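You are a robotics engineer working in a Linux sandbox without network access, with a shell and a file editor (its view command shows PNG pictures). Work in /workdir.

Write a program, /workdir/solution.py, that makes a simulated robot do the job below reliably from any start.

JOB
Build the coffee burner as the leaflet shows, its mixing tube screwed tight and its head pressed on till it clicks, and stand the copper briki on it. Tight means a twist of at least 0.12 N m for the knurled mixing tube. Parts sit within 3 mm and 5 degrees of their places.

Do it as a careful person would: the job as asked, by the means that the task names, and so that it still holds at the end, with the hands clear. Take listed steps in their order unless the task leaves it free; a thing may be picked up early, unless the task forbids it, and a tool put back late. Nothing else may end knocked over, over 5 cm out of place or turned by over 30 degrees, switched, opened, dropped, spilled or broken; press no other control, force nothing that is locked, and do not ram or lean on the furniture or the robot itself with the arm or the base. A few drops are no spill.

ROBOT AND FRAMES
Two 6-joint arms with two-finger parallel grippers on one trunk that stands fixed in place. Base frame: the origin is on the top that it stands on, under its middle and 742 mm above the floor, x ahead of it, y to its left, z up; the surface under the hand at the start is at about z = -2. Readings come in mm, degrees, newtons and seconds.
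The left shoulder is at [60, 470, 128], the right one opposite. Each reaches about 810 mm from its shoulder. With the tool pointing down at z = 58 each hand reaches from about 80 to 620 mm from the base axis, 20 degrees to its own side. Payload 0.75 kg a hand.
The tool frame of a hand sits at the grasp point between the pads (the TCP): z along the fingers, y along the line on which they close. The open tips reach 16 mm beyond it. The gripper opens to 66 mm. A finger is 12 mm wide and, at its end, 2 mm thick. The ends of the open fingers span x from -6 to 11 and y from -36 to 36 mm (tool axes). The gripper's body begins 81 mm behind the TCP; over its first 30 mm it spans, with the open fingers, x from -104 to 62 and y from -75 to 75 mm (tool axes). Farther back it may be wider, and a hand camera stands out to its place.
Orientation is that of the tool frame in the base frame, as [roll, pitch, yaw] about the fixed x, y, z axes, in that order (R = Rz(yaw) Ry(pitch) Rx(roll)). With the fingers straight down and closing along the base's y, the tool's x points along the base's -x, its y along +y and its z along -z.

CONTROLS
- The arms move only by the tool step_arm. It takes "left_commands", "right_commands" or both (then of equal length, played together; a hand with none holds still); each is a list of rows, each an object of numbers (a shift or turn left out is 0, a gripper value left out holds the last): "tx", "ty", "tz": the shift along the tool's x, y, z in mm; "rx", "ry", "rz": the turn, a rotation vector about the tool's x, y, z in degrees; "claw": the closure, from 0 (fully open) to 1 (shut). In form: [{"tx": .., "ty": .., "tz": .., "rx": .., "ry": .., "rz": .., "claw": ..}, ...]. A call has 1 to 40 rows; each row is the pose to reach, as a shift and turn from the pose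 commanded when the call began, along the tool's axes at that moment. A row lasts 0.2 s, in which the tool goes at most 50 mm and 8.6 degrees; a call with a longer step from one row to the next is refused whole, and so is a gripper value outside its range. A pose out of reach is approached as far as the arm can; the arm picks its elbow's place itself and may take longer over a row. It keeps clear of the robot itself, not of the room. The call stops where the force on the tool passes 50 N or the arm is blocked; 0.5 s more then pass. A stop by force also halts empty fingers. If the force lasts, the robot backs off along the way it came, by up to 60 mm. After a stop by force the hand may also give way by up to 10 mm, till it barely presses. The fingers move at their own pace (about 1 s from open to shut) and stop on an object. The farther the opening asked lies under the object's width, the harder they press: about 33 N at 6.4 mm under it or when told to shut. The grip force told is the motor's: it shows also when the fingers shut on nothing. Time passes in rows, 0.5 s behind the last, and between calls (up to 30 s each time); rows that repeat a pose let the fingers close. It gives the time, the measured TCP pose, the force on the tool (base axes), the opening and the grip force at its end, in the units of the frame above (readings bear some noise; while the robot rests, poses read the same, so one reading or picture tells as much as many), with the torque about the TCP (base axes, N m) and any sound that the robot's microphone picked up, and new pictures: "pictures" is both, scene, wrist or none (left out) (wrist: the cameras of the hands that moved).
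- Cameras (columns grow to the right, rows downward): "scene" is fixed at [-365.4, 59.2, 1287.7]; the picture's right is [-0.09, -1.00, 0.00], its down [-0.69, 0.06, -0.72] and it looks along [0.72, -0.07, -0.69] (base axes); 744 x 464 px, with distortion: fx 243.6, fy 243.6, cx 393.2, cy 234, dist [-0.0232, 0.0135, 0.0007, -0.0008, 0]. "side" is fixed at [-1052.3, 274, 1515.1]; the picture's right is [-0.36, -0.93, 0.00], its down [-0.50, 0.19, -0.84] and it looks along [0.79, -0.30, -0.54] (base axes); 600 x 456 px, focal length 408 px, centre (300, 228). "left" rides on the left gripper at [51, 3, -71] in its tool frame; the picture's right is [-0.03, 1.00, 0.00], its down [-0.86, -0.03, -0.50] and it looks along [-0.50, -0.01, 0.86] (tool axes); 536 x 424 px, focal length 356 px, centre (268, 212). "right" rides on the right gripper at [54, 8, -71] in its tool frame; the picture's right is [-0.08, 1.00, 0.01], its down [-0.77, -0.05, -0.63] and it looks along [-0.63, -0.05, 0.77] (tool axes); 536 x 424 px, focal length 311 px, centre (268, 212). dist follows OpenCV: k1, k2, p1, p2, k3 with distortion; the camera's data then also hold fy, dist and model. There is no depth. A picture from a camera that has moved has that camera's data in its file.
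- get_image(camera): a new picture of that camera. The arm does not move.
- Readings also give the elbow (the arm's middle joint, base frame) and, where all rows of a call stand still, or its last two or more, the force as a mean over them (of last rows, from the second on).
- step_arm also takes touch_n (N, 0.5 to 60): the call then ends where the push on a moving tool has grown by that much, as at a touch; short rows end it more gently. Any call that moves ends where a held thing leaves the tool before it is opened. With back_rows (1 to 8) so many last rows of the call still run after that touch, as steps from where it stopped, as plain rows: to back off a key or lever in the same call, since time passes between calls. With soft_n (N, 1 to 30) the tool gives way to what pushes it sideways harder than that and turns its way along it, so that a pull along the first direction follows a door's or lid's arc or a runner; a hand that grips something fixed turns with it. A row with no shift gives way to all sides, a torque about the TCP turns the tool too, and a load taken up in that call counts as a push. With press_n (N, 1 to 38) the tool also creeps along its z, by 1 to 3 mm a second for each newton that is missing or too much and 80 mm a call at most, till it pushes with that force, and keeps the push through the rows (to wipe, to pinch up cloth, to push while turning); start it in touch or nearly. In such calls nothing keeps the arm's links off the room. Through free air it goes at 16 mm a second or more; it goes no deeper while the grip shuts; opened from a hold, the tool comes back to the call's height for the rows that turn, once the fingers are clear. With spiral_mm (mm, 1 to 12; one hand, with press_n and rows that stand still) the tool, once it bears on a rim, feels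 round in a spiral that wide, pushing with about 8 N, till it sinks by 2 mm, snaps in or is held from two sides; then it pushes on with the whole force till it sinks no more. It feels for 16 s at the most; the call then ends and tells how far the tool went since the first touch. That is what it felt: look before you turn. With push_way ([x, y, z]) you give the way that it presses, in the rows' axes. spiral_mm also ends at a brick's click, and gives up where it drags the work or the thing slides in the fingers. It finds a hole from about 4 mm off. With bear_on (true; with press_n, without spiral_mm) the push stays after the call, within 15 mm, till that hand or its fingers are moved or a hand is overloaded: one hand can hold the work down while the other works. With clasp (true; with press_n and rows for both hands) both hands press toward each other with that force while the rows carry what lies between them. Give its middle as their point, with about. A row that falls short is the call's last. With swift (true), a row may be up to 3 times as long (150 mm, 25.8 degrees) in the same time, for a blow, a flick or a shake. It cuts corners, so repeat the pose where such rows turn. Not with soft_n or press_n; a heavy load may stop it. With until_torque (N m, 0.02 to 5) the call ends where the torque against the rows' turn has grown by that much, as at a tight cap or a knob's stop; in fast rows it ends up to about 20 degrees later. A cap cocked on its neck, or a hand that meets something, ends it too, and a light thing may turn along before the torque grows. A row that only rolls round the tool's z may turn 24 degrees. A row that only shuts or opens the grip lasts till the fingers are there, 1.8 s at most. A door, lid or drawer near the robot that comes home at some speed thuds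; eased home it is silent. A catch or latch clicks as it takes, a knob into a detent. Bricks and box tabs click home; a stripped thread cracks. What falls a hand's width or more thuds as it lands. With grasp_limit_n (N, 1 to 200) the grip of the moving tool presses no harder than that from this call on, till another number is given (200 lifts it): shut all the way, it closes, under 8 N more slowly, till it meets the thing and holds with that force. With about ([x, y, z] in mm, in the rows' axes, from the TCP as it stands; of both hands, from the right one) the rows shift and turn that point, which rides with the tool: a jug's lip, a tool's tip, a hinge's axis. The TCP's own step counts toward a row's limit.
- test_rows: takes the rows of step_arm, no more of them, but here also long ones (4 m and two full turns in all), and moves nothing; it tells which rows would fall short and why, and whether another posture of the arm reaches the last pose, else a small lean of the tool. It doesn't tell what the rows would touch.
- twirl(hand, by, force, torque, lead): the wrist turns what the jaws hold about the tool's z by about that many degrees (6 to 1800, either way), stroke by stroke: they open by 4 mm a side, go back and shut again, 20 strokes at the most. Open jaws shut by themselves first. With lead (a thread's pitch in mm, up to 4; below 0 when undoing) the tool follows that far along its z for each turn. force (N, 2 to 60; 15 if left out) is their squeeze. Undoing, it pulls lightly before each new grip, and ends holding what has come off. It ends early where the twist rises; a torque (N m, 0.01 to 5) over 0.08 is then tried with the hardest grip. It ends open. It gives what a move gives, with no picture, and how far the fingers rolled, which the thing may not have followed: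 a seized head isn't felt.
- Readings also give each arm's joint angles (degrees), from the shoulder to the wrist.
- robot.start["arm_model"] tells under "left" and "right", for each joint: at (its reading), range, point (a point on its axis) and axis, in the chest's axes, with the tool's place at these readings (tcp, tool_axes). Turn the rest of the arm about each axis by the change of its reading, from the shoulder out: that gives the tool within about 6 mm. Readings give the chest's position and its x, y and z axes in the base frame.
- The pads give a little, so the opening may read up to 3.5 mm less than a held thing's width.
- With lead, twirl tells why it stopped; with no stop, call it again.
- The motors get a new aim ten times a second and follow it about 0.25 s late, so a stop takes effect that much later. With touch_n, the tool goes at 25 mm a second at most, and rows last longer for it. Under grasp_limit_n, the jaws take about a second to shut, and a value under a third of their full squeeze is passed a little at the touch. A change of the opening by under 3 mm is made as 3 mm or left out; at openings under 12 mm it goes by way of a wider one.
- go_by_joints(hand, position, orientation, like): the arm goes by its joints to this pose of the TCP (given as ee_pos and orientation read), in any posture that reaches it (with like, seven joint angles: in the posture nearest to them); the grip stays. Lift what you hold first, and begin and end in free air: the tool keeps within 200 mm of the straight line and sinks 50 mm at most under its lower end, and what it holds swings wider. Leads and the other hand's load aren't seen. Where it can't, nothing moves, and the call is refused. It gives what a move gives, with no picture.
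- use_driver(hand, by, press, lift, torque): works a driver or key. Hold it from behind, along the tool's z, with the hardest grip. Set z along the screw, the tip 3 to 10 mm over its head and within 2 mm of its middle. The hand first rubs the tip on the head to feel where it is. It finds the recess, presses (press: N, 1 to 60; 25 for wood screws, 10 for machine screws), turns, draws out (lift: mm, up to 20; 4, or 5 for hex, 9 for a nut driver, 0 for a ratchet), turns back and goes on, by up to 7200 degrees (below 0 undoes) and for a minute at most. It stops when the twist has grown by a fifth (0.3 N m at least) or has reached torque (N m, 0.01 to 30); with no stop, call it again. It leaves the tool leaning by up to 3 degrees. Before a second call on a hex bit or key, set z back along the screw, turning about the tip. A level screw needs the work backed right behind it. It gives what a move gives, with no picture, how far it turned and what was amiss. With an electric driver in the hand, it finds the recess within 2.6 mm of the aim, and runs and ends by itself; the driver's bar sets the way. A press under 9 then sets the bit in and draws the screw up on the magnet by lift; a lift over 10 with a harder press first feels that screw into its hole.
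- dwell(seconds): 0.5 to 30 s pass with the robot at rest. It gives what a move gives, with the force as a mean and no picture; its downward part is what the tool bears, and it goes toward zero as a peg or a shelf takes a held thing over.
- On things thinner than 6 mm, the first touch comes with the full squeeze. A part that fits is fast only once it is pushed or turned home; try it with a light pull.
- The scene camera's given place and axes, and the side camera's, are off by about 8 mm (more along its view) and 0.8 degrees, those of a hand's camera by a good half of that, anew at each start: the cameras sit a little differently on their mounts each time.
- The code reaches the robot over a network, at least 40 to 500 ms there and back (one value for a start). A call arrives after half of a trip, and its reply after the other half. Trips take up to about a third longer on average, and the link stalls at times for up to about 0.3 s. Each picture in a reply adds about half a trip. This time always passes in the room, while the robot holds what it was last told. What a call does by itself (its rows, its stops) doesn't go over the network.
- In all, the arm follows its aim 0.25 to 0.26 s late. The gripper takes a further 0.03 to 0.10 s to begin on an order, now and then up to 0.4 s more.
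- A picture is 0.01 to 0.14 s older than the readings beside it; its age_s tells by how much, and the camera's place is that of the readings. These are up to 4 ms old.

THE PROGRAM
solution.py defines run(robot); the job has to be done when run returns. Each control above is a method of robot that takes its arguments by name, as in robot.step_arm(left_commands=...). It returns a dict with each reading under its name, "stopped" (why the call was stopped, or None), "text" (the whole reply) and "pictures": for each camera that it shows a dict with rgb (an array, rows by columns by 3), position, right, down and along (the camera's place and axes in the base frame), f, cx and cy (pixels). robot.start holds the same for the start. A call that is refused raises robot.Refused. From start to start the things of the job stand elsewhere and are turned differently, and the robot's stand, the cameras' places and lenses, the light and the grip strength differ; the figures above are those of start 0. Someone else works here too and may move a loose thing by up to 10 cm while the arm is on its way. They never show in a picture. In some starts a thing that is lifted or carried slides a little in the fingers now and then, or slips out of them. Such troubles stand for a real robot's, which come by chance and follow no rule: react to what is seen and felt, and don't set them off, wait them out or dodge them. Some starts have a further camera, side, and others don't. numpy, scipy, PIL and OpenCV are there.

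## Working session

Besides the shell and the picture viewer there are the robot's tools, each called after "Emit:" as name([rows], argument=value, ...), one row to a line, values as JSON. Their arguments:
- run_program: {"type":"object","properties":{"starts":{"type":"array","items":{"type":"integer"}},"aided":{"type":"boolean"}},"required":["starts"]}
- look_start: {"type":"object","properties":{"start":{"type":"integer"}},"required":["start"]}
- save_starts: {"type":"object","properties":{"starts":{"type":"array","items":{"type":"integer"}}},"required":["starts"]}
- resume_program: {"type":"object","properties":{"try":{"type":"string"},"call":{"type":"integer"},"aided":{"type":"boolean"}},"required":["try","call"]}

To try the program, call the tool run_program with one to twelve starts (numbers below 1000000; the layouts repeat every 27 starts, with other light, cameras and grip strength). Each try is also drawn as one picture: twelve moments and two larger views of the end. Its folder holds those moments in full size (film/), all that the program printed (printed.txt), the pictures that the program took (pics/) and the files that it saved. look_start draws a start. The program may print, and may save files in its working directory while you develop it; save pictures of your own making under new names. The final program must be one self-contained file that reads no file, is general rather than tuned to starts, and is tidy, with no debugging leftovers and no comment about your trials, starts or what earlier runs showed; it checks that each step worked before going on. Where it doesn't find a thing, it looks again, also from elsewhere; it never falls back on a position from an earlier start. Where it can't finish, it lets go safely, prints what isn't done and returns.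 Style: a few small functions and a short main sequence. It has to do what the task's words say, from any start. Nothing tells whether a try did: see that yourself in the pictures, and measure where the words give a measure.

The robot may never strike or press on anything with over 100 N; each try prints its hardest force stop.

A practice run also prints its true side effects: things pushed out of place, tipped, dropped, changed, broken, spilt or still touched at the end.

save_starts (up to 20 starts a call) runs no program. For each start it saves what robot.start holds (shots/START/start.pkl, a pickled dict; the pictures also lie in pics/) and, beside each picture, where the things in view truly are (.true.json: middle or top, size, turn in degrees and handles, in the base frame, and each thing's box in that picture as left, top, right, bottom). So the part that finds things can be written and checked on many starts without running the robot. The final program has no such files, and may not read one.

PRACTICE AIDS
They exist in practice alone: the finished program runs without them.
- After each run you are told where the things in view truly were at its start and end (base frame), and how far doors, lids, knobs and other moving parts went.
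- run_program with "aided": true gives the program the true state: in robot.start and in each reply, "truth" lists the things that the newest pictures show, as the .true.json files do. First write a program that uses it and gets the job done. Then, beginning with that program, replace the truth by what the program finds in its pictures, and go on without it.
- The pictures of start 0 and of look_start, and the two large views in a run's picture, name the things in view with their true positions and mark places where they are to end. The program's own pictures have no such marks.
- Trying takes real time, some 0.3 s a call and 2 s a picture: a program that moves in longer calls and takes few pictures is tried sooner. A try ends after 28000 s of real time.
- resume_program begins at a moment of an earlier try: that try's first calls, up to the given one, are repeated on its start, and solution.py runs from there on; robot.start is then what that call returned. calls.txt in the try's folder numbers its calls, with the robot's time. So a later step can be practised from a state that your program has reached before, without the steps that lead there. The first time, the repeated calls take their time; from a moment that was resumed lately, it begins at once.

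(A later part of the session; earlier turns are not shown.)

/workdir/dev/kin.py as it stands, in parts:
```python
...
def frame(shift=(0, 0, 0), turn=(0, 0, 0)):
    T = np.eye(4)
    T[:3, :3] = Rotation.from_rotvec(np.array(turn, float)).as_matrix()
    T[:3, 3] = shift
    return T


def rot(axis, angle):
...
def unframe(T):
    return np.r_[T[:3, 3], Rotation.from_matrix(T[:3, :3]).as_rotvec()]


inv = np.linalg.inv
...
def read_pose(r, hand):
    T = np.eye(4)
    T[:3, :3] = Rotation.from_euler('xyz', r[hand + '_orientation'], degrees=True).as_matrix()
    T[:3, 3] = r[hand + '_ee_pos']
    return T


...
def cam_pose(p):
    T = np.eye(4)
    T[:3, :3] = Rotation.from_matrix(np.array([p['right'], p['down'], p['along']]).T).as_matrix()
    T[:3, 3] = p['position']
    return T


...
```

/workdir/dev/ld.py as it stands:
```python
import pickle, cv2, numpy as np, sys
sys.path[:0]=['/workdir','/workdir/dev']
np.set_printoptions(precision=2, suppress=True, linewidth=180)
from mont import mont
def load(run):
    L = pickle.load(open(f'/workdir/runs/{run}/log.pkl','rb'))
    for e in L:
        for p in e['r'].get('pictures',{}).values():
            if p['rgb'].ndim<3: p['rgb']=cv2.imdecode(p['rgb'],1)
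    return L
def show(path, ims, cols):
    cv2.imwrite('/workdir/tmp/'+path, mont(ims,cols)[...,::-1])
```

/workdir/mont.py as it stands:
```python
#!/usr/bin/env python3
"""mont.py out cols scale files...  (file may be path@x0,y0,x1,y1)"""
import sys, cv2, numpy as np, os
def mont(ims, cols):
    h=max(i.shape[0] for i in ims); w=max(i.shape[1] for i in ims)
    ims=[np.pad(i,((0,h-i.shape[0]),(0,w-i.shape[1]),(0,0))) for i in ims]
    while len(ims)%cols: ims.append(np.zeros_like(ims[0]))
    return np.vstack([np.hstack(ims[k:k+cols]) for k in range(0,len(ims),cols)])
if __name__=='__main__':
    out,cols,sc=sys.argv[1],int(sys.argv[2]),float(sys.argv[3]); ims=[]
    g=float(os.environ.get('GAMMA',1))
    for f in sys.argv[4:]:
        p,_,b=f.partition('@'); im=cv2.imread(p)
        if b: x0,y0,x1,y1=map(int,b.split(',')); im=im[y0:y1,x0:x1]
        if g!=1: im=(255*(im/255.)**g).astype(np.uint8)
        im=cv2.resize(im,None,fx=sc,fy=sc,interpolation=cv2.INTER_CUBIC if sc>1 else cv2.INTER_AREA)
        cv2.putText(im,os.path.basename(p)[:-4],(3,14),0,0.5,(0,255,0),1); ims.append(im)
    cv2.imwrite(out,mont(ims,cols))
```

View /workdir/tmp/a.png

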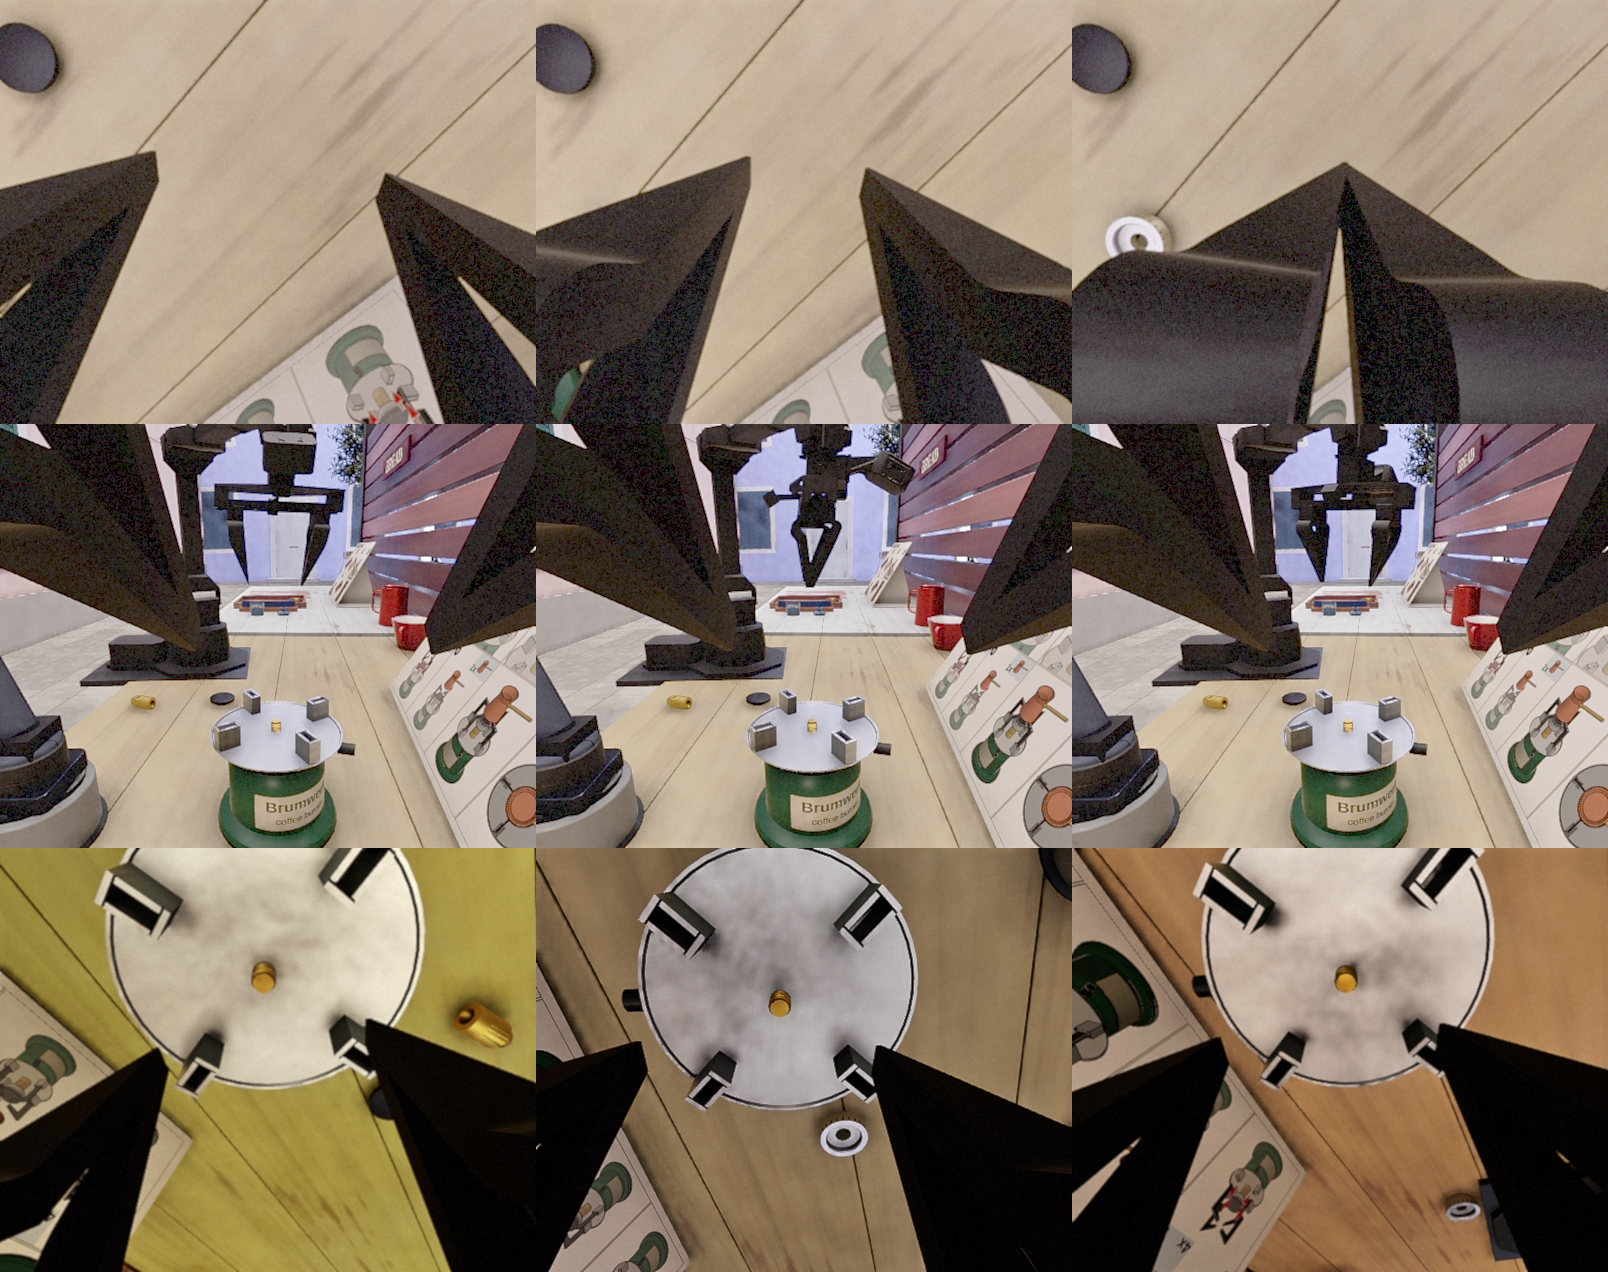

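```bash
cd /workdir; cat > dev/vis.py <<'EOF'
import cv2
from scipy.spatial import ConvexHull
from kin import *


def apply(T, points):
    return np.asarray(points, float) @ T[:3, :3].T + T[:3, 3]


def lathe(*rings, sides=40):
    a = np.arange(sides) * 2 * np.pi / sides
    return np.vstack([np.c_[r * np.cos(a), r * np.sin(a), np.full(sides, z)] for r, z in rings])


def box(xs, ys, zs):
    return np.array([(x, y, z) for x in xs for y in ys for z in zs], float)


class Shape:
    def __init__(self, *pieces, step=2.0):
        self.pieces = pieces
        hulls = [ConvexHull(p) for p in pieces]
        self.planes = [np.unique(h.equations.round(5), axis=0) for h in hulls]
        rows = []
        for k, h in enumerate(hulls):
            for i, j in zip(np.repeat(np.arange(h.nsimplex), 3), h.neighbors.ravel()):
                n1, n2 = h.equations[i, :3], h.equations[j, :3]
                if i < j and n1 @ n2 < 0.9999:
                    a, b = h.points[np.intersect1d(h.simplices[i], h.simplices[j])]
                    length = np.linalg.norm(b - a)
                    n = max(1, round(length / step))
                    rows += [np.r_[a + (b - a) * t, (b - a) / length, n1, n2, k] for t in (np.arange(n) + 0.5) / n]
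        rows = np.array(rows)
        other = rows[:, 12:] != np.arange(len(pieces))
        touching = (self.gaps(rows[:, :3]) < 0.02) & other
        buried = self.gaps(rows[:, :3] + 0.1 * (rows[:, 6:9] + rows[:, 9:12])) < 0
        rows = rows[~touching.any(1) | buried.any(1)]
        self.points, self.along, self.n1, self.n2 = np.split(rows[:, :12], 4, axis=1)
        self.sharp = (self.n1 * self.n2).sum(1) < 0.8

    def gaps(self, points):
        return np.array([(points @ p[:, :3].T + p[:, 3]).max(1) for p in self.planes]).T

    def hides(self, eye, points, grow=-0.05):
        hidden = np.zeros(len(points), bool)
        for p in self.planes:
            start = p[:, :3] @ eye + p[:, 3] - grow
            slope = (points - eye) @ p[:, :3].T + 1e-9
            t = -start / slope
            hidden |= np.where(slope < 0, t, 0).max(1) < np.minimum(np.where(slope > 0, t, 1).min(1), 1)
        return hidden

    def edges(self, eye):
        view = eye - self.points
        a, b = (view * self.n1).sum(1) > 0, (view * self.n2).sum(1) > 0
        i = np.flatnonzero((a != b) | (a & self.sharp))
        i = i[~self.hides(eye, self.points[i])]
        return self.points[i], self.along[i]


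class Picture:
    def __init__(self, data):
        self.rgb = np.ascontiguousarray(data['rgb'])
        self.f = np.array([data['f'], data.get('fy', data['f'])])
        self.centre = np.array([data['cx'], data['cy']]) - 0.5
        self.dist = np.array(data.get('dist', np.zeros(5)), float)
        self.pose = cam_pose(data)
        self.tone = cv2.GaussianBlur(np.sqrt(self.rgb.astype(np.float32) + 60) * 26, (0, 0), 0.7)
        self.free = np.ones(self.rgb.shape[:2], np.uint8)

    def project(self, P):
        xy = P[..., :2] / np.maximum(P[..., 2:], 1.0)
        if self.dist.any():
            k1, k2, p1, p2, k3 = self.dist
            r2 = (xy * xy).sum(-1, keepdims=True)
            xy = xy * (1 + r2 * (k1 + r2 * (k2 + r2 * k3)) + 2 * xy @ [[p2], [p1]]) + r2 * [p2, p1]
        return xy * self.f + self.centre

    def at(self, image, uv, mode=cv2.INTER_LINEAR):
        uv = np.asarray(uv, np.float32)
        out = cv2.remap(image, uv.reshape(len(uv), -1, 2), None, mode)
        return out.reshape(uv.shape[:-1] + image.shape[2:])

    def edge_map(self):
        if not hasattr(self, '_near'):
            gx, gy = cv2.Sobel(self.tone, -1, 1, 0) / 8, cv2.Sobel(self.tone, -1, 0, 1) / 8
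            angle = np.arctan2(2 * (gx * gy).sum(2), (gx * gx - gy * gy).sum(2)) / 2
            edge = cv2.Canny((gx * 8).astype(np.int16), (gy * 8).astype(np.int16), 28, 50, L2gradient=True) > 0
            self._near = np.array([cv2.distanceTransform((~(edge & (np.abs(np.sin(angle - k * np.pi / 12)) < 0.3))).astype(np.uint8),
                                                cv2.DIST_L2, 3) for k in range(12)])
        return self._near


def outline(shape, pic, T, others=()):
    """Visible edge points of a shape at camera pose T: pixels, normals and how they move with the shape."""
    points, along = shape.edges(inv(T)[:3, 3])
    P = apply(T, points)
    uv = pic.project(P)
    d = pic.project(apply(T, points + 0.1 * along)) - uv
    size = np.linalg.norm(d, axis=1)
    keep = (P[:, 2] > 30) & (size > 0.025 * pic.f[0] / P[:, 2]) & (pic.at(pic.free, uv, cv2.INTER_NEAREST) > 0)
    for other, To in others:
        keep &= ~other.hides(inv(To)[:3, 3], apply(inv(To), P), 0.5)
    normal = (d[:, ::-1] * [1, -1])[keep] / size[keep, None]
    points, uv = points[keep], uv[keep]
    flow = np.stack([(pic.project(apply(T @ step, points)) - uv) / 1e-4 for step in NUDGES], -1)
    return uv, normal, flow, points


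NUDGES = [frame(e[:3], e[3:]) for e in np.eye(6) * 1e-4]


def peaks(pic, uv, normal, reach):
    s = np.arange(-reach - 1, reach + 1.1, 0.5)
    line = uv[:, None] + s[:, None] * normal[:, None]
    side = (normal[:, ::-1] * [1, -1])[:, None]
    tone = sum(pic.at(pic.tone, line + k * side) for k in (-1, 0, 1)) / 3
    g = np.linalg.norm(tone[:, 3:] - tone[:, :-3], axis=2) / 1.5
    a, b, c = g[:, :-2], g[:, 1:-1], g[:, 2:]
    top = (b > a) & (b >= c)
    where = s[2:-3] + 0.25 + 0.25 * (c - a) / np.maximum(2 * b - a - c, 1e-6) * top
    return where, top * b ** 3 / (b ** 3 + 9.0 ** 3), b


def refine(shape, pic, T, T0, info0, others=(), blurs=(2.5, 1.5, 1.0, 0.7), out=None):
    for blur in blurs:
        uv, normal, flow, points = outline(shape, pic, T, others)
        if len(uv) < 8:
            return T, np.zeros((6, 6)), 0.0, 0
        J = np.einsum('ni,nij->nj', normal, flow)
        where, strength, b = peaks(pic, uv, normal, np.ceil(3 * blur))
        off, d = unframe(inv(T0) @ T), np.zeros(6)
        for _ in range(4):
            near = strength * np.exp(-0.5 * ((where - (J @ d)[:, None]) / blur) ** 2)
            w = near.max(1)
            aim = (near * b * where).sum(1) / ((near * b).sum(1) + 1e-9)
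            info = (J.T * w) @ J / (2 * blur) ** 2
            d = np.linalg.solve(info + info0, J.T @ (w * aim) / (2 * blur) ** 2 - info0 @ off)
        T = T @ frame(d[:3], d[3:])
    if out is not None: out.update(uv=uv + normal * aim[:, None], normal=normal, w=w, points=points)
    return T, info, w.mean(), len(w)


def fit(shape, pic, T0, cov, others=(), tries=4, out=None):
    uv, normal, flow, points = outline(shape, pic, T0, others)
    if len(uv) < 8:
        return T0, np.zeros((6, 6)), 0.0, 0
    rng = np.random.default_rng(0)
    some = rng.permutation(len(uv))[:120]
    uv, normal, flow = uv[some], normal[some], flow[some]
    way = np.round(np.arctan2(normal[:, 1], normal[:, 0]) * 12 / np.pi).astype(int) % 12
    near, root = pic.edge_map(), np.linalg.cholesky(cov)
    F = (flow @ root).astype(np.float32)
    z = rng.normal(size=(3000, 6)) * 1.3
    _, gain, axes = np.linalg.svd(F.reshape(-1, 6) / np.sqrt(len(uv)), full_matrices=False)
    for blur in (5.0, 3.0, 1.5):
        at = np.round(uv + (z @ F.reshape(-1, 6).T).reshape(len(z), -1, 2)).astype(int)
        d = near[way, at[..., 1].clip(0, near.shape[1] - 1), at[..., 0].clip(0, near.shape[2] - 1)]
        score = (1 / (1 + (d / blur) ** 2)).mean(1) - 0.002 * (z * z).sum(1)
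        best = z[np.argsort(-score)[:60]]
        z = np.vstack([best, best.repeat(25, 0) + (rng.normal(size=(1500, 6)) * np.minimum(0.6, 0.6 * blur / gain)) @ axes])
    starts = []
    for z in best:
        if len(starts) < tries and all(np.linalg.norm(gain * (axes @ (z - s))) > 3 for s in starts):
            starts.append(z)
    res = []
    for z in starts:
        o = {}
        res.append(refine(shape, pic, T0 @ frame((root @ z)[:3], (root @ z)[3:]), T0, inv(cov), others, out=o) + (o,))
    r = max(res, key=lambda r: r[2])
    if out is not None: out.update(r[4])
    return r[:4]


def draw(pic, items, scale=2, crop=True, pad=25, size=None, gamma=0.7):
    im = cv2.resize((255 * (pic.rgb / 255.) ** gamma).astype(np.uint8), None, fx=scale, fy=scale, interpolation=cv2.INTER_CUBIC)
    U = []
    for shape, T in items:
        uv = outline(shape, pic, T)[0]; U.append(uv)
        for u in (uv + .5) * scale - .5: cv2.circle(im, tuple((u * 16).round().astype(int)), 16, (255, 0, 255), -1, cv2.LINE_AA, 4)
    U = np.vstack(U)
    if crop and len(U):
        a = np.maximum((U.min(0) - pad) * scale, 0).astype(int); b = ((U.max(0) + pad) * scale).astype(int)
        im = im[a[1]:b[1], a[0]:b[0]]
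    if size: im = cv2.resize(im, None, fx=size / max(im.shape[:2]), fy=size / max(im.shape[:2]), interpolation=cv2.INTER_AREA)
    return im
EOF
cat > tmp/k.py <<'EOF'
import sys,time; sys.path.insert(0,'/workdir/dev')
from ld import *; from vis import *
def body(p):
    return Shape(lathe((p['R'],p['zt']-3),(p['R'],p['zt']),sides=72), lathe((62,0),(62,8),sides=72),lathe((p['rc'],8),(p['rc'],p['zt']-3)), lathe((p['rs'],p['zt']),(p['rs'],p['zs']),sides=16),
      *[apply(rot('z',k*np.pi/2),box((p['r0'],p['r1']),(-p['w'],p['w']),(p['zt'],112))) for k in range(4)], step=3)
P=dict(R=60,zt=94,rc=50,rs=4.5,zs=104,r0=37.5,r1=58,w=5.3)
S=body(P)
ims=[]
for run in ('005_start4','005_start11'):
    L=load(run); t=[t for t in L[0]['r']['truth'] if t['name']=='burner body'][0]
    s=(t['size'][0]+t['size'][2])/236
    W=frame((*t['centre'][:2],t['foot_top_z'][0]))@rot('z',np.radians(t['yaw']))@np.diag([s,s,s,1])
    for e in [e for e in L if e['tag']=='views'][::6]:
        h=list(e['r']['pictures'])[0]; pic=Picture(e['r']['pictures'][h])
        t0=time.time()
        T,info,sc,n=fit(S,pic,inv(pic.pose)@W,np.diag([15,15,12,.04,.04,.04])**2)
        d=unframe(inv(W)@pic.pose@T); d[3:]*=57.3
        print(h,round(sc,2),n,d,round(time.time()-t0,2))
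        ims.append(draw(pic,[(S,T)],size=420))
show('a.png',ims,4)
EOF
python3 tmp/k.py
```

```text
left 0.69 322 [ -0.52 -16.48  -0.96  -2.75  -0.64  -0.1 ] 0.13
left 0.56 291 [-4.48 -9.22 -3.7  -1.38  0.39  0.17] 0.11
left 0.48 549 [ 2.2  -8.11  2.07 -0.91 -2.16  2.15] 0.13
right 0.4 524 [ 7.08  0.19 -5.43 -3.11  1.39 -1.09] 0.12
right 0.52 457 [11.21  6.55 -0.77  0.95  0.18 -1.64] 0.12
right 0.5 451 [ 3.21  5.41 -0.44  0.43  0.35 -1.06] 0.13
left 0.54 450 [-0.24 -7.1   5.78 -4.09 -1.76 -3.1 ] 0.11
left 0.44 484 [ 2.79 -3.5   2.31 -2.35 -0.83 -1.92] 0.11
left 0.67 419 [ 5.73 -7.89  9.   -3.26  0.47 -0.96] 0.1
right 0.57 485 [ 2.1  -6.52 -0.71  0.67 -0.19  2.88] 0.1
right 0.56 571 [ 0.49 -8.17  1.4   2.   -0.35  2.65] 0.11
right 0.62 373 [ 1.74 -9.51  2.11 -0.84 -0.18  2.65] 0.1
```

View /workdir/tmp/a.png

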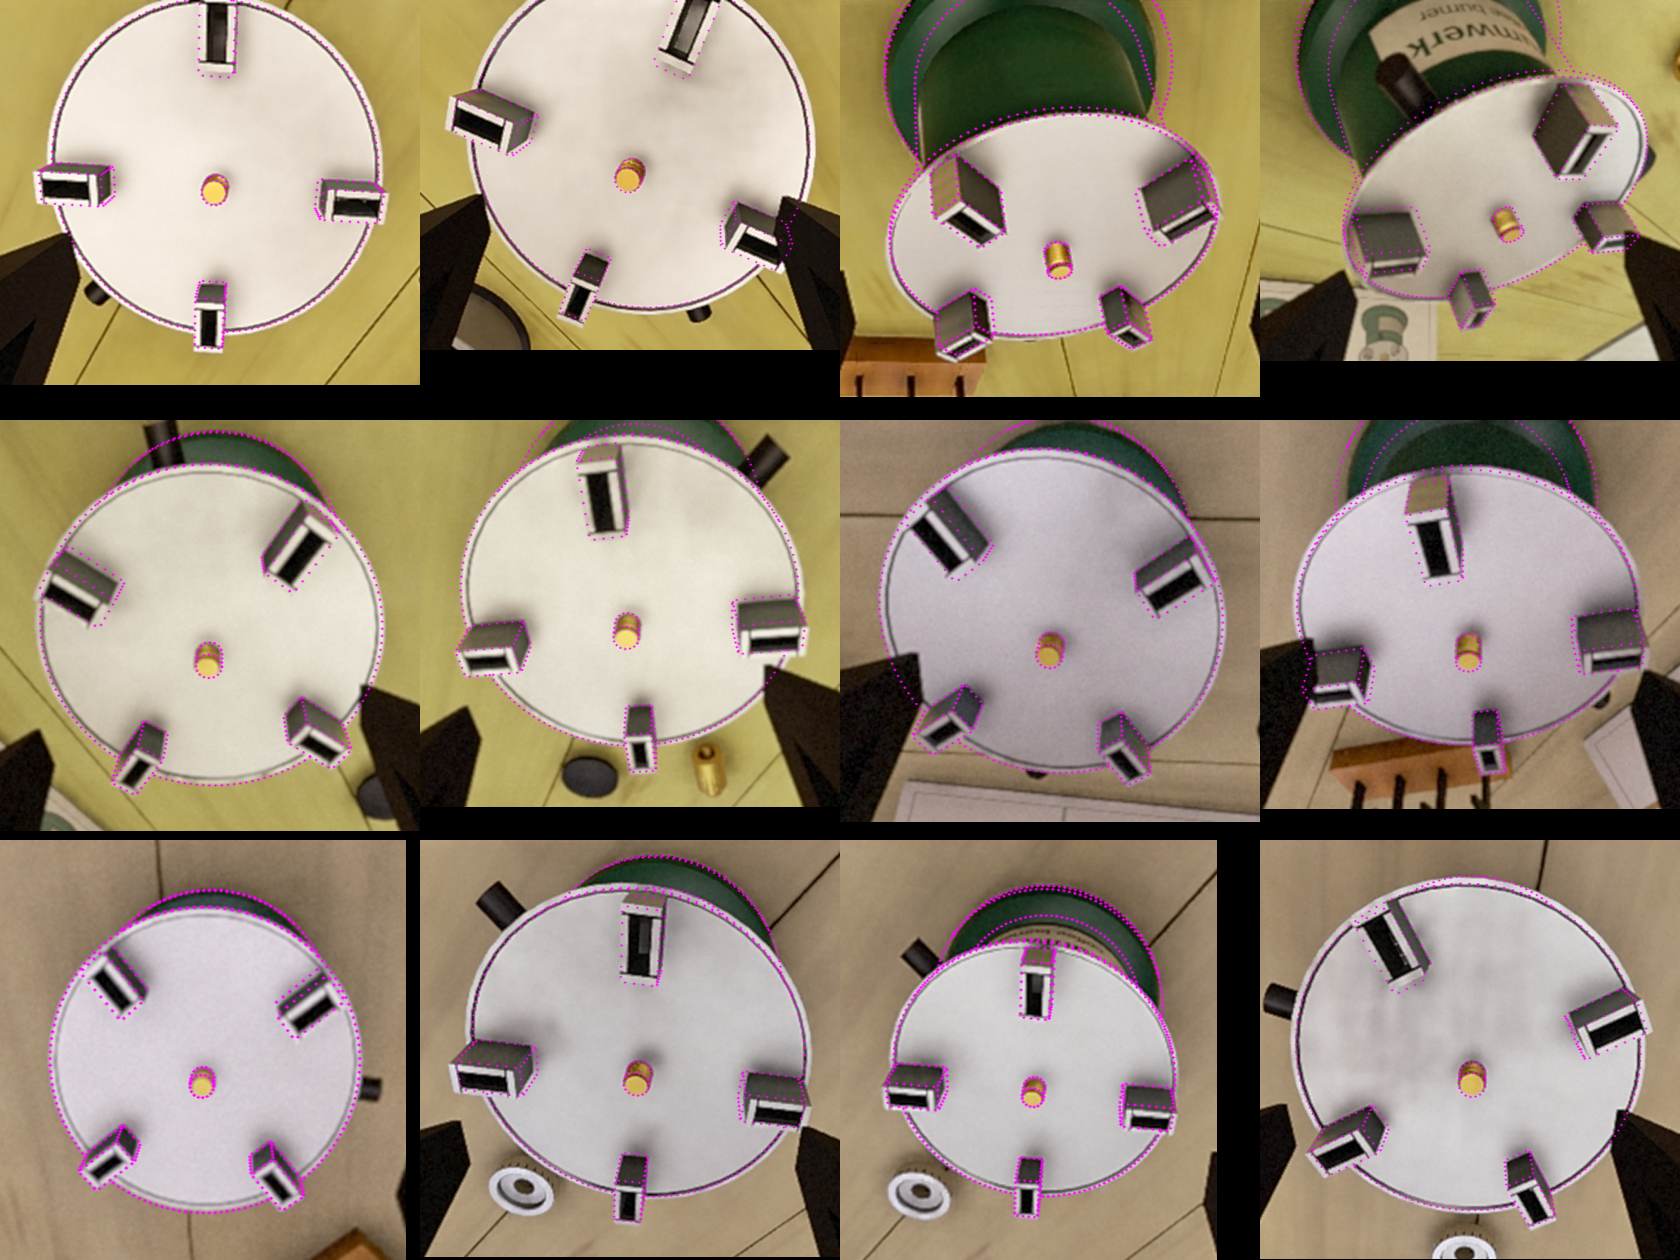

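```bash
cd /workdir; python3 - <<'EOF'
import re
s=open('dev/vis.py').read()
a=s.index('class Shape:'); b=s.index('    def gaps(')
s=s[:a]+'''class Shape:
    def __init__(self, pieces, holes=(), bright=(), shade=-1, step=2.0):
        self.pieces = pieces
        hulls = [ConvexHull(p) for p in pieces]
        self.planes = [np.unique(h.equations.round(5), axis=0) for h in hulls]
        lines = [(a, b, UP, UP, -1, 1, -1) for rim in holes for a, b in zip(rim, np.roll(rim, -1, 0))]
        for k, h in enumerate(hulls):
            for i, j in zip(np.repeat(np.arange(h.nsimplex), 3), h.neighbors.ravel()):
                n1, n2 = h.equations[i, :3], h.equations[j, :3]
                a, b = h.points[np.intersect1d(h.simplices[i], h.simplices[j])]
                if n1 @ n2 < 0.9999 and np.cross(n1, n2) @ (b - a) > 0:
                    lines.append((a, b, n1, n2, *(1 if k in bright and n[2] > 0.9 else shade for n in (n1, n2)), k))
        rows = []
        for a, b, *faces in lines:
            length = np.linalg.norm(b - a)
            n = max(1, round(length / step))
            rows += [np.hstack([a + (b - a) * t, (b - a) / length, *faces]) for t in (np.arange(n) + 0.5) / n]
        rows = np.array(rows)
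        touching = (self.gaps(rows[:, :3]) < 0.02) & (rows[:, 14:] != np.arange(len(pieces))) & (rows[:, 14:] >= 0)
        buried = self.gaps(rows[:, :3] + 0.1 * (rows[:, 6:9] + rows[:, 9:12])) < 0
        rows = rows[~touching.any(1) | buried.any(1)]
        self.points, self.along, self.n1, self.n2, self.shades = np.split(rows[:, :14], [3, 6, 9, 12], axis=1)

'''+s[b:]
s=s.replace('''        i = np.flatnonzero((a != b) | (a & self.sharp))
        i = i[~self.hides(eye, self.points[i])]
        return self.points[i], self.along[i]''','''        step = np.sign(a * self.shades[:, 0] - b * self.shades[:, 1])
        i = np.flatnonzero((a != b) | (step != 0))
        i = i[~self.hides(eye, self.points[i])]
        return self.points[i], self.along[i], step[i]''')
s=s.replace("points, along = shape.edges","points, along, step = shape.edges").replace("T @ step, points)) - uv) / 1e-4 for step in","T @ nudge, points)) - uv) / 1e-4 for nudge in")
s=s.replace("return uv, normal, flow, points","return uv, normal, flow, step[keep]").replace("uv, normal, flow, points = outline","uv, normal, flow, step = outline")
s=s.replace("def peaks(pic, uv, normal, reach):","def peaks(pic, uv, normal, step, reach):").replace("peaks(pic, uv, normal, np.ceil","peaks(pic, uv, normal, step, np.ceil")
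s=s.replace("    g = np.linalg.norm(tone[:, 3:] - tone[:, :-3], axis=2) / 1.5\n","    rise = (tone[:, 3:] - tone[:, :-3]) / 1.5\n    g = np.linalg.norm(rise * (rise * step[:, None, None] >= 0), axis=2)\n")
s=s.replace("w=w, points=points","w=w, step=step").replace("def apply(","UP = np.array([0.0, 0.0, 1.0])\n\n\ndef apply(")
open('dev/vis.py','w').write(s)
EOF
cat > dev/shapefit.py <<'EOF'
from ld import *; from vis import *
def resid(S,pic,T,o):
    uv,n,flow,st=outline(S,pic,T)
    d=o['uv'][:,None]-uv[None]
    r=(d*n[None]).sum(2); dist=np.linalg.norm(d,axis=2)
    c=(o['normal']*np.where(o['step']==0,1,o['step'])[:,None])@(n*np.where(st==0,1,st)[:,None]).T
    c=np.where(o['step'][:,None]==0,np.abs(c),c)
    k=(np.abs(r)+0.15*dist+100*(c<0.9)).argmin(1); i=np.arange(len(k))
    sg=np.sign((o['normal']*n[k]).sum(1))
    return r[i,k]*sg, np.einsum('ni,nij->nj',n[k],flow[k])*sg[:,None]
def shapefit(make,P,views,cov,free=None,iters=4,minscore=.35,blurs=(2.5,1.5,1.2)):
    free=free or list(P)
    for it in range(iters):
        S=make(P); Sd=[make({**P,k:P[k]+.05}) for k in free]
        H=np.eye(len(free))*1.0; g=np.zeros(len(free)); sc=[]
        for v in views:
            o={}; pic=v['pic']
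            T,info,s,n=fit(S,pic,v['T0'],cov); v.update(T=T,info=info,score=s,n=n); sc.append(s)
            if s<minscore: continue
            T=refine(S,pic,T,v['T0'],inv(cov),blurs=blurs[-1:],out=o)[0]
            r,J=resid(S,pic,T,o)
            D=np.array([(r-resid(x,pic,T,o)[0])/.05 for x in Sd]).T
            w=o['w']*(np.abs(D).max(1)<12)*(np.abs(r)<4)
            A=np.c_[J,D]; M=(A.T*w)@A; M[:6,:6]+=inv(cov); b=A.T@(w*r); b[:6]-=inv(cov)@unframe(inv(v['T0'])@T)
            K=M[6:,:6]@inv(M[:6,:6]); H+=M[6:,6:]-K@M[:6,6:]; g+=b[6:]-K@b[:6]
        d=np.linalg.solve(H,g)
        for k,x in zip(free,d): P[k]=round(float(P[k]+x),2)
        print(round(np.mean(sc),3),P,flush=True)
    print('sd',dict(zip(free,np.sqrt(np.diag(inv(H))).round(2).tolist())))
    return P
def fingerfree(pic):
    dark=(cv2.blur(pic.rgb,(3,3)).max(2)<38).astype(np.uint8)
    n,l=cv2.connectedComponents(cv2.morphologyEx(dark,cv2.MORPH_OPEN,np.ones((7,7))))
    m=np.isin(l,[x for x in np.unique(np.r_[l[-1,:],l[200:,0],l[200:,-1]]) if x]).astype(np.uint8)
    pic.free=1-cv2.dilate(m,np.ones((13,13)))
EOF
cat > tmp/k.py <<'EOF'
import sys,time; sys.path.insert(0,'/workdir/dev')
from shapefit import *
def body(p):
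    Q=[rot('z',k*np.pi/2) for k in range(4)]
    sl=np.array([(p['s0'],-p['sw'],p['zl']),(p['s1'],-p['sw'],p['zl']),(p['s1'],p['sw'],p['zl']),(p['s0'],p['sw'],p['zl'])])
    return Shape([lathe((62,p['zb']),(62,p['zt']),sides=72),*[apply(q,box((p['r0'],p['r1']),(-p['w'],p['w']),(p['zt']-2,112))) for q in Q],
       lathe((p['rb'],0),(p['rb'],p['hb']),sides=48),lathe((p['rc'],5),(p['rc'],p['zb']),sides=48), lathe((p['rs'],p['zt']-2),(p['rs'],p['zs']),sides=16)],
       holes=[lathe((p['ri'],p['zt']),sides=72)]+[apply(q,sl) for q in Q],bright=range(5), step=3)
P=dict(zt=96,zb=92,rc=47,rb=57,hb=8,rs=4.5,zs=104,r0=39.5,r1=59,w=5.2,ri=60.3,s0=42,s1=56.5,sw=2.6,zl=112)
V=[]
for run in ('005_start4','005_start11','005_start17'):
    L=load(run); t=[t for t in L[0]['r']['truth'] if t['name']=='burner body'][0]
    s=(t['size'][0]+t['size'][2])/236
    W=frame((*t['centre'][:2],t['foot_top_z'][0]))@rot('z',np.radians(t['yaw']))@np.diag([s,s,s,1])
    for e in [e for e in L if e['tag']=='views'][::2]:
        h=list(e['r']['pictures'])[0]; pic=Picture(e['r']['pictures'][h])
        pic.free[250:,:170]=0; pic.free[250:,370:]=0
        V.append(dict(pic=pic,T0=inv(pic.pose)@W))
P=shapefit(body,P,V,np.diag([15,15,12,.04,.04,.04])**2,free=[k for k in P if k!='zl'],iters=6)
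S=body(P)
show('a.png',[draw(v['pic'],[(S,v['T'])],scale=3,size=520) for v in V[2::8]],3)
EOF
time python3 tmp/k.py
```

```text
0.563 {'zt': 94.8, 'zb': 90.57, 'rc': 46.24, 'rb': 58.23, 'hb': 6.25, 'rs': 4.52, 'zs': 103.46, 'r0': 39.35, 'r1': 59.32, 'w': 5.33, 'ri': 60.23, 's0': 41.75, 's1': 56.75, 'sw': 2.81, 'zl': 112}
0.649 {'zt': 93.84, 'zb': 89.45, 'rc': 45.51, 'rb': 59.02, 'hb': 4.56, 'rs': 4.56, 'zs': 102.57, 'r0': 39.19, 'r1': 59.56, 'w': 5.39, 'ri': 60.21, 's0': 41.51, 's1': 57.18, 'sw': 2.93, 'zl': 112}
0.712 {'zt': 93.63, 'zb': 88.92, 'rc': 45.04, 'rb': 59.19, 'hb': 4.13, 'rs': 4.65, 'zs': 101.85, 'r0': 39.17, 'r1': 59.65, 'w': 5.4, 'ri': 60.22, 's0': 41.46, 's1': 57.28, 'sw': 2.95, 'zl': 112}
0.722 {'zt': 93.59, 'zb': 88.99, 'rc': 44.78, 'rb': 59.24, 'hb': 4.14, 'rs': 4.67, 'zs': 101.71, 'r0': 39.17, 'r1': 59.67, 'w': 5.4, 'ri': 60.22, 's0': 41.45, 's1': 57.3, 'sw': 2.95, 'zl': 112}
0.724 {'zt': 93.57, 'zb': 88.85, 'rc': 44.64, 'rb': 59.3, 'hb': 3.85, 'rs': 4.69, 'zs': 101.59, 'r0': 39.17, 'r1': 59.68, 'w': 5.4, 'ri': 60.23, 's0': 41.45, 's1': 57.3, 'sw': 2.95, 'zl': 112}
0.725 {'zt': 93.56, 'zb': 88.71, 'rc': 44.51, 'rb': 59.31, 'hb': 3.75, 'rs': 4.72, 'zs': 101.45, 'r0': 39.17, 'r1': 59.68, 'w': 5.4, 'ri': 60.23, 's0': 41.45, 's1': 57.3, 'sw': 2.95, 'zl': 112}
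sd {'zt': 0.02, 'zb': 0.12, 'rc': 0.04, 'rb': 0.03, 'hb': 0.21, 'rs': 0.03, 'zs': 0.06, 'r0': 0.02, 'r1': 0.02, 'w': 0.01, 'ri': 0.01, 's0': 0.03, 's1': 0.03, 'sw': 0.01}
real	1m59.671s
user	3m27.893s
sys	0m12.391s
```

View /workdir/tmp/a.png

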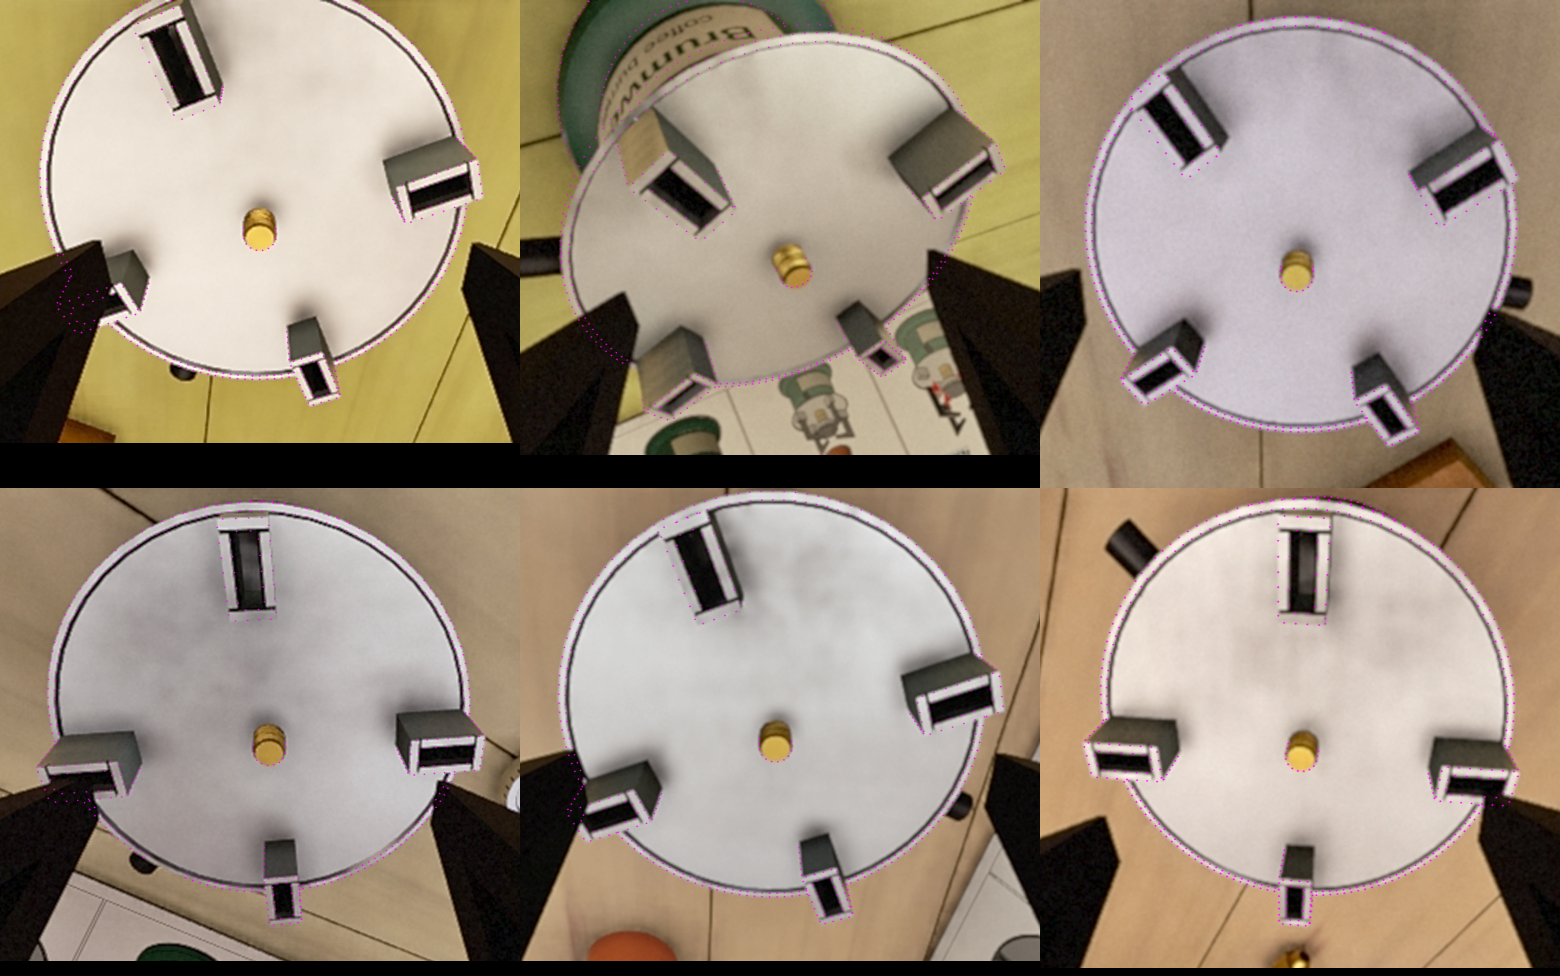

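```bash
cd /workdir; cat > tmp/k.py <<'EOF'
import os; os.environ['OMP_NUM_THREADS']='1'; os.environ['OPENBLAS_NUM_THREADS']='1'
import sys,time; sys.path.insert(0,'/workdir/dev')
from shapefit import *
def fingers(p,w=66):
    f=np.vstack([box((p['x0'],p['x1']),(0,p['t']),(p['z'],)),[(p['X0'],p['yi'],-45),(p['X0'],p['Y'],-45),(p['X1'],p['yi'],-45),(p['X1'],p['Y'],-45)]])
    return Shape([(f+[0,w/2,0])*[1,s,1] for s in (1,-1)],step=1.0)
P=dict(x0=-3,x1=6,t=1.5,z=16,X0=-19,X1=22,Y=17,yi=1.5)
V=[]
for i in range(0,40):
    s=pickle.load(open(f'shots/{i}/start.pkl','rb'))
    for h in ('left','right'):
        pic=Picture(s['pictures'][h])
        if np.percentile(pic.rgb[200:,230:310].mean(2),10)>50: V.append(dict(pic=pic,T0=inv(pic.pose)@read_pose(s,h)))
print(len(V))
cov=np.diag([3,3,4,.006,.006,.006])**2
P=shapefit(fingers,P,V,cov,free=['x0','x1','t','X0','Y'],iters=6,minscore=.2)
S=fingers(P)
D=np.array([unframe(v['T']@inv(v['T0'])) for v in V]); D[:,3:]*=57.3; print(D.mean(0),D.std(0))
D=np.array([unframe(inv(v['T0'])@v['T']) for v in V]); D[:,3:]*=57.3; print(D.mean(0),D.std(0))
print(np.array([v['score'] for v in V]))
ims=[]
for run,h in (('005_start11','left'),('005_start17','right')):
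    L=load(run); F=[e['r'] for e in L if e['tag']=='fingers' and h in e['r']['pictures']]
    pic=Picture(F[0]['pictures'][h]); T0=inv(pic.pose)@read_pose(F[0],h); T=fit(S,pic,T0,cov)[0]
    for r in F[0],F[2],F[3]:
        pic=Picture(r['pictures'][h]); Sw=fingers(P,r[h+'_gripper_width'])
        ims.append(draw(pic,[(Sw,T)],size=536,gamma=.5,crop=False))
        T2,_,sc,n=fit(Sw,pic,T0,cov); d=unframe(inv(T)@T2); d[3:]*=57.3; print(sc,d)
show('a.png',ims,3)
EOF
time python3 tmp/k.py
```

```text
15
0.625 {'x0': -3.83, 'x1': 5.92, 't': 1.37, 'z': 16, 'X0': -17.54, 'X1': 22, 'Y': 17.68, 'yi': 1.5}
0.813 {'x0': -4.01, 'x1': 5.99, 't': 1.38, 'z': 16, 'X0': -16.89, 'X1': 22, 'Y': 18.14, 'yi': 1.5}
0.871 {'x0': -3.91, 'x1': 6.05, 't': 1.4, 'z': 16, 'X0': -16.6, 'X1': 22, 'Y': 18.56, 'yi': 1.5}
0.877 {'x0': -3.86, 'x1': 6.1, 't': 1.38, 'z': 16, 'X0': -16.54, 'X1': 22, 'Y': 18.66, 'yi': 1.5}
0.877 {'x0': -3.82, 'x1': 6.13, 't': 1.4, 'z': 16, 'X0': -16.47, 'X1': 22, 'Y': 18.86, 'yi': 1.5}
0.878 {'x0': -3.79, 'x1': 6.16, 't': 1.4, 'z': 16, 'X0': -16.45, 'X1': 22, 'Y': 18.89, 'yi': 1.5}
sd {'x0': 0.09, 'x1': 0.07, 't': 0.15, 'X0': 0.07, 'Y': 0.15}
[ 0.32 -1.24 -1.12  0.02 -0.06  0.  ] [2.13 3.2  4.34 0.52 0.59 0.24]
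[ 1.73  0.23 -0.23  0.06  0.02  0.04] [3.56 2.53 4.35 0.58 0.51 0.27]
[0.67 0.79 0.96 0.83 0.8  0.96 0.94 0.83 0.97 0.91 0.91 0.93 0.92 0.9  0.86]
0.9652098444270918 [ 0. -0.  0.  0.  0. -0.]
0.5812196801363066 [ 1.39  0.05 -2.71 -0.02 -0.79  0.32]
0.42493402319994733 [ 0.3  -0.06  0.4  -0.15 -1.33  0.18]
0.954351281370633 [-0.  0.  0. -0. -0.  0.]
0.6287340855490073 [ 1.08 -0.27 -2.04 -0.12 -0.98 -0.7 ]
0.5392032309637718 [ 0.35 -0.06  0.07  0.16 -1.53 -0.62]
real	0m8.700s
user	0m8.065s
sys	0m0.640s
```

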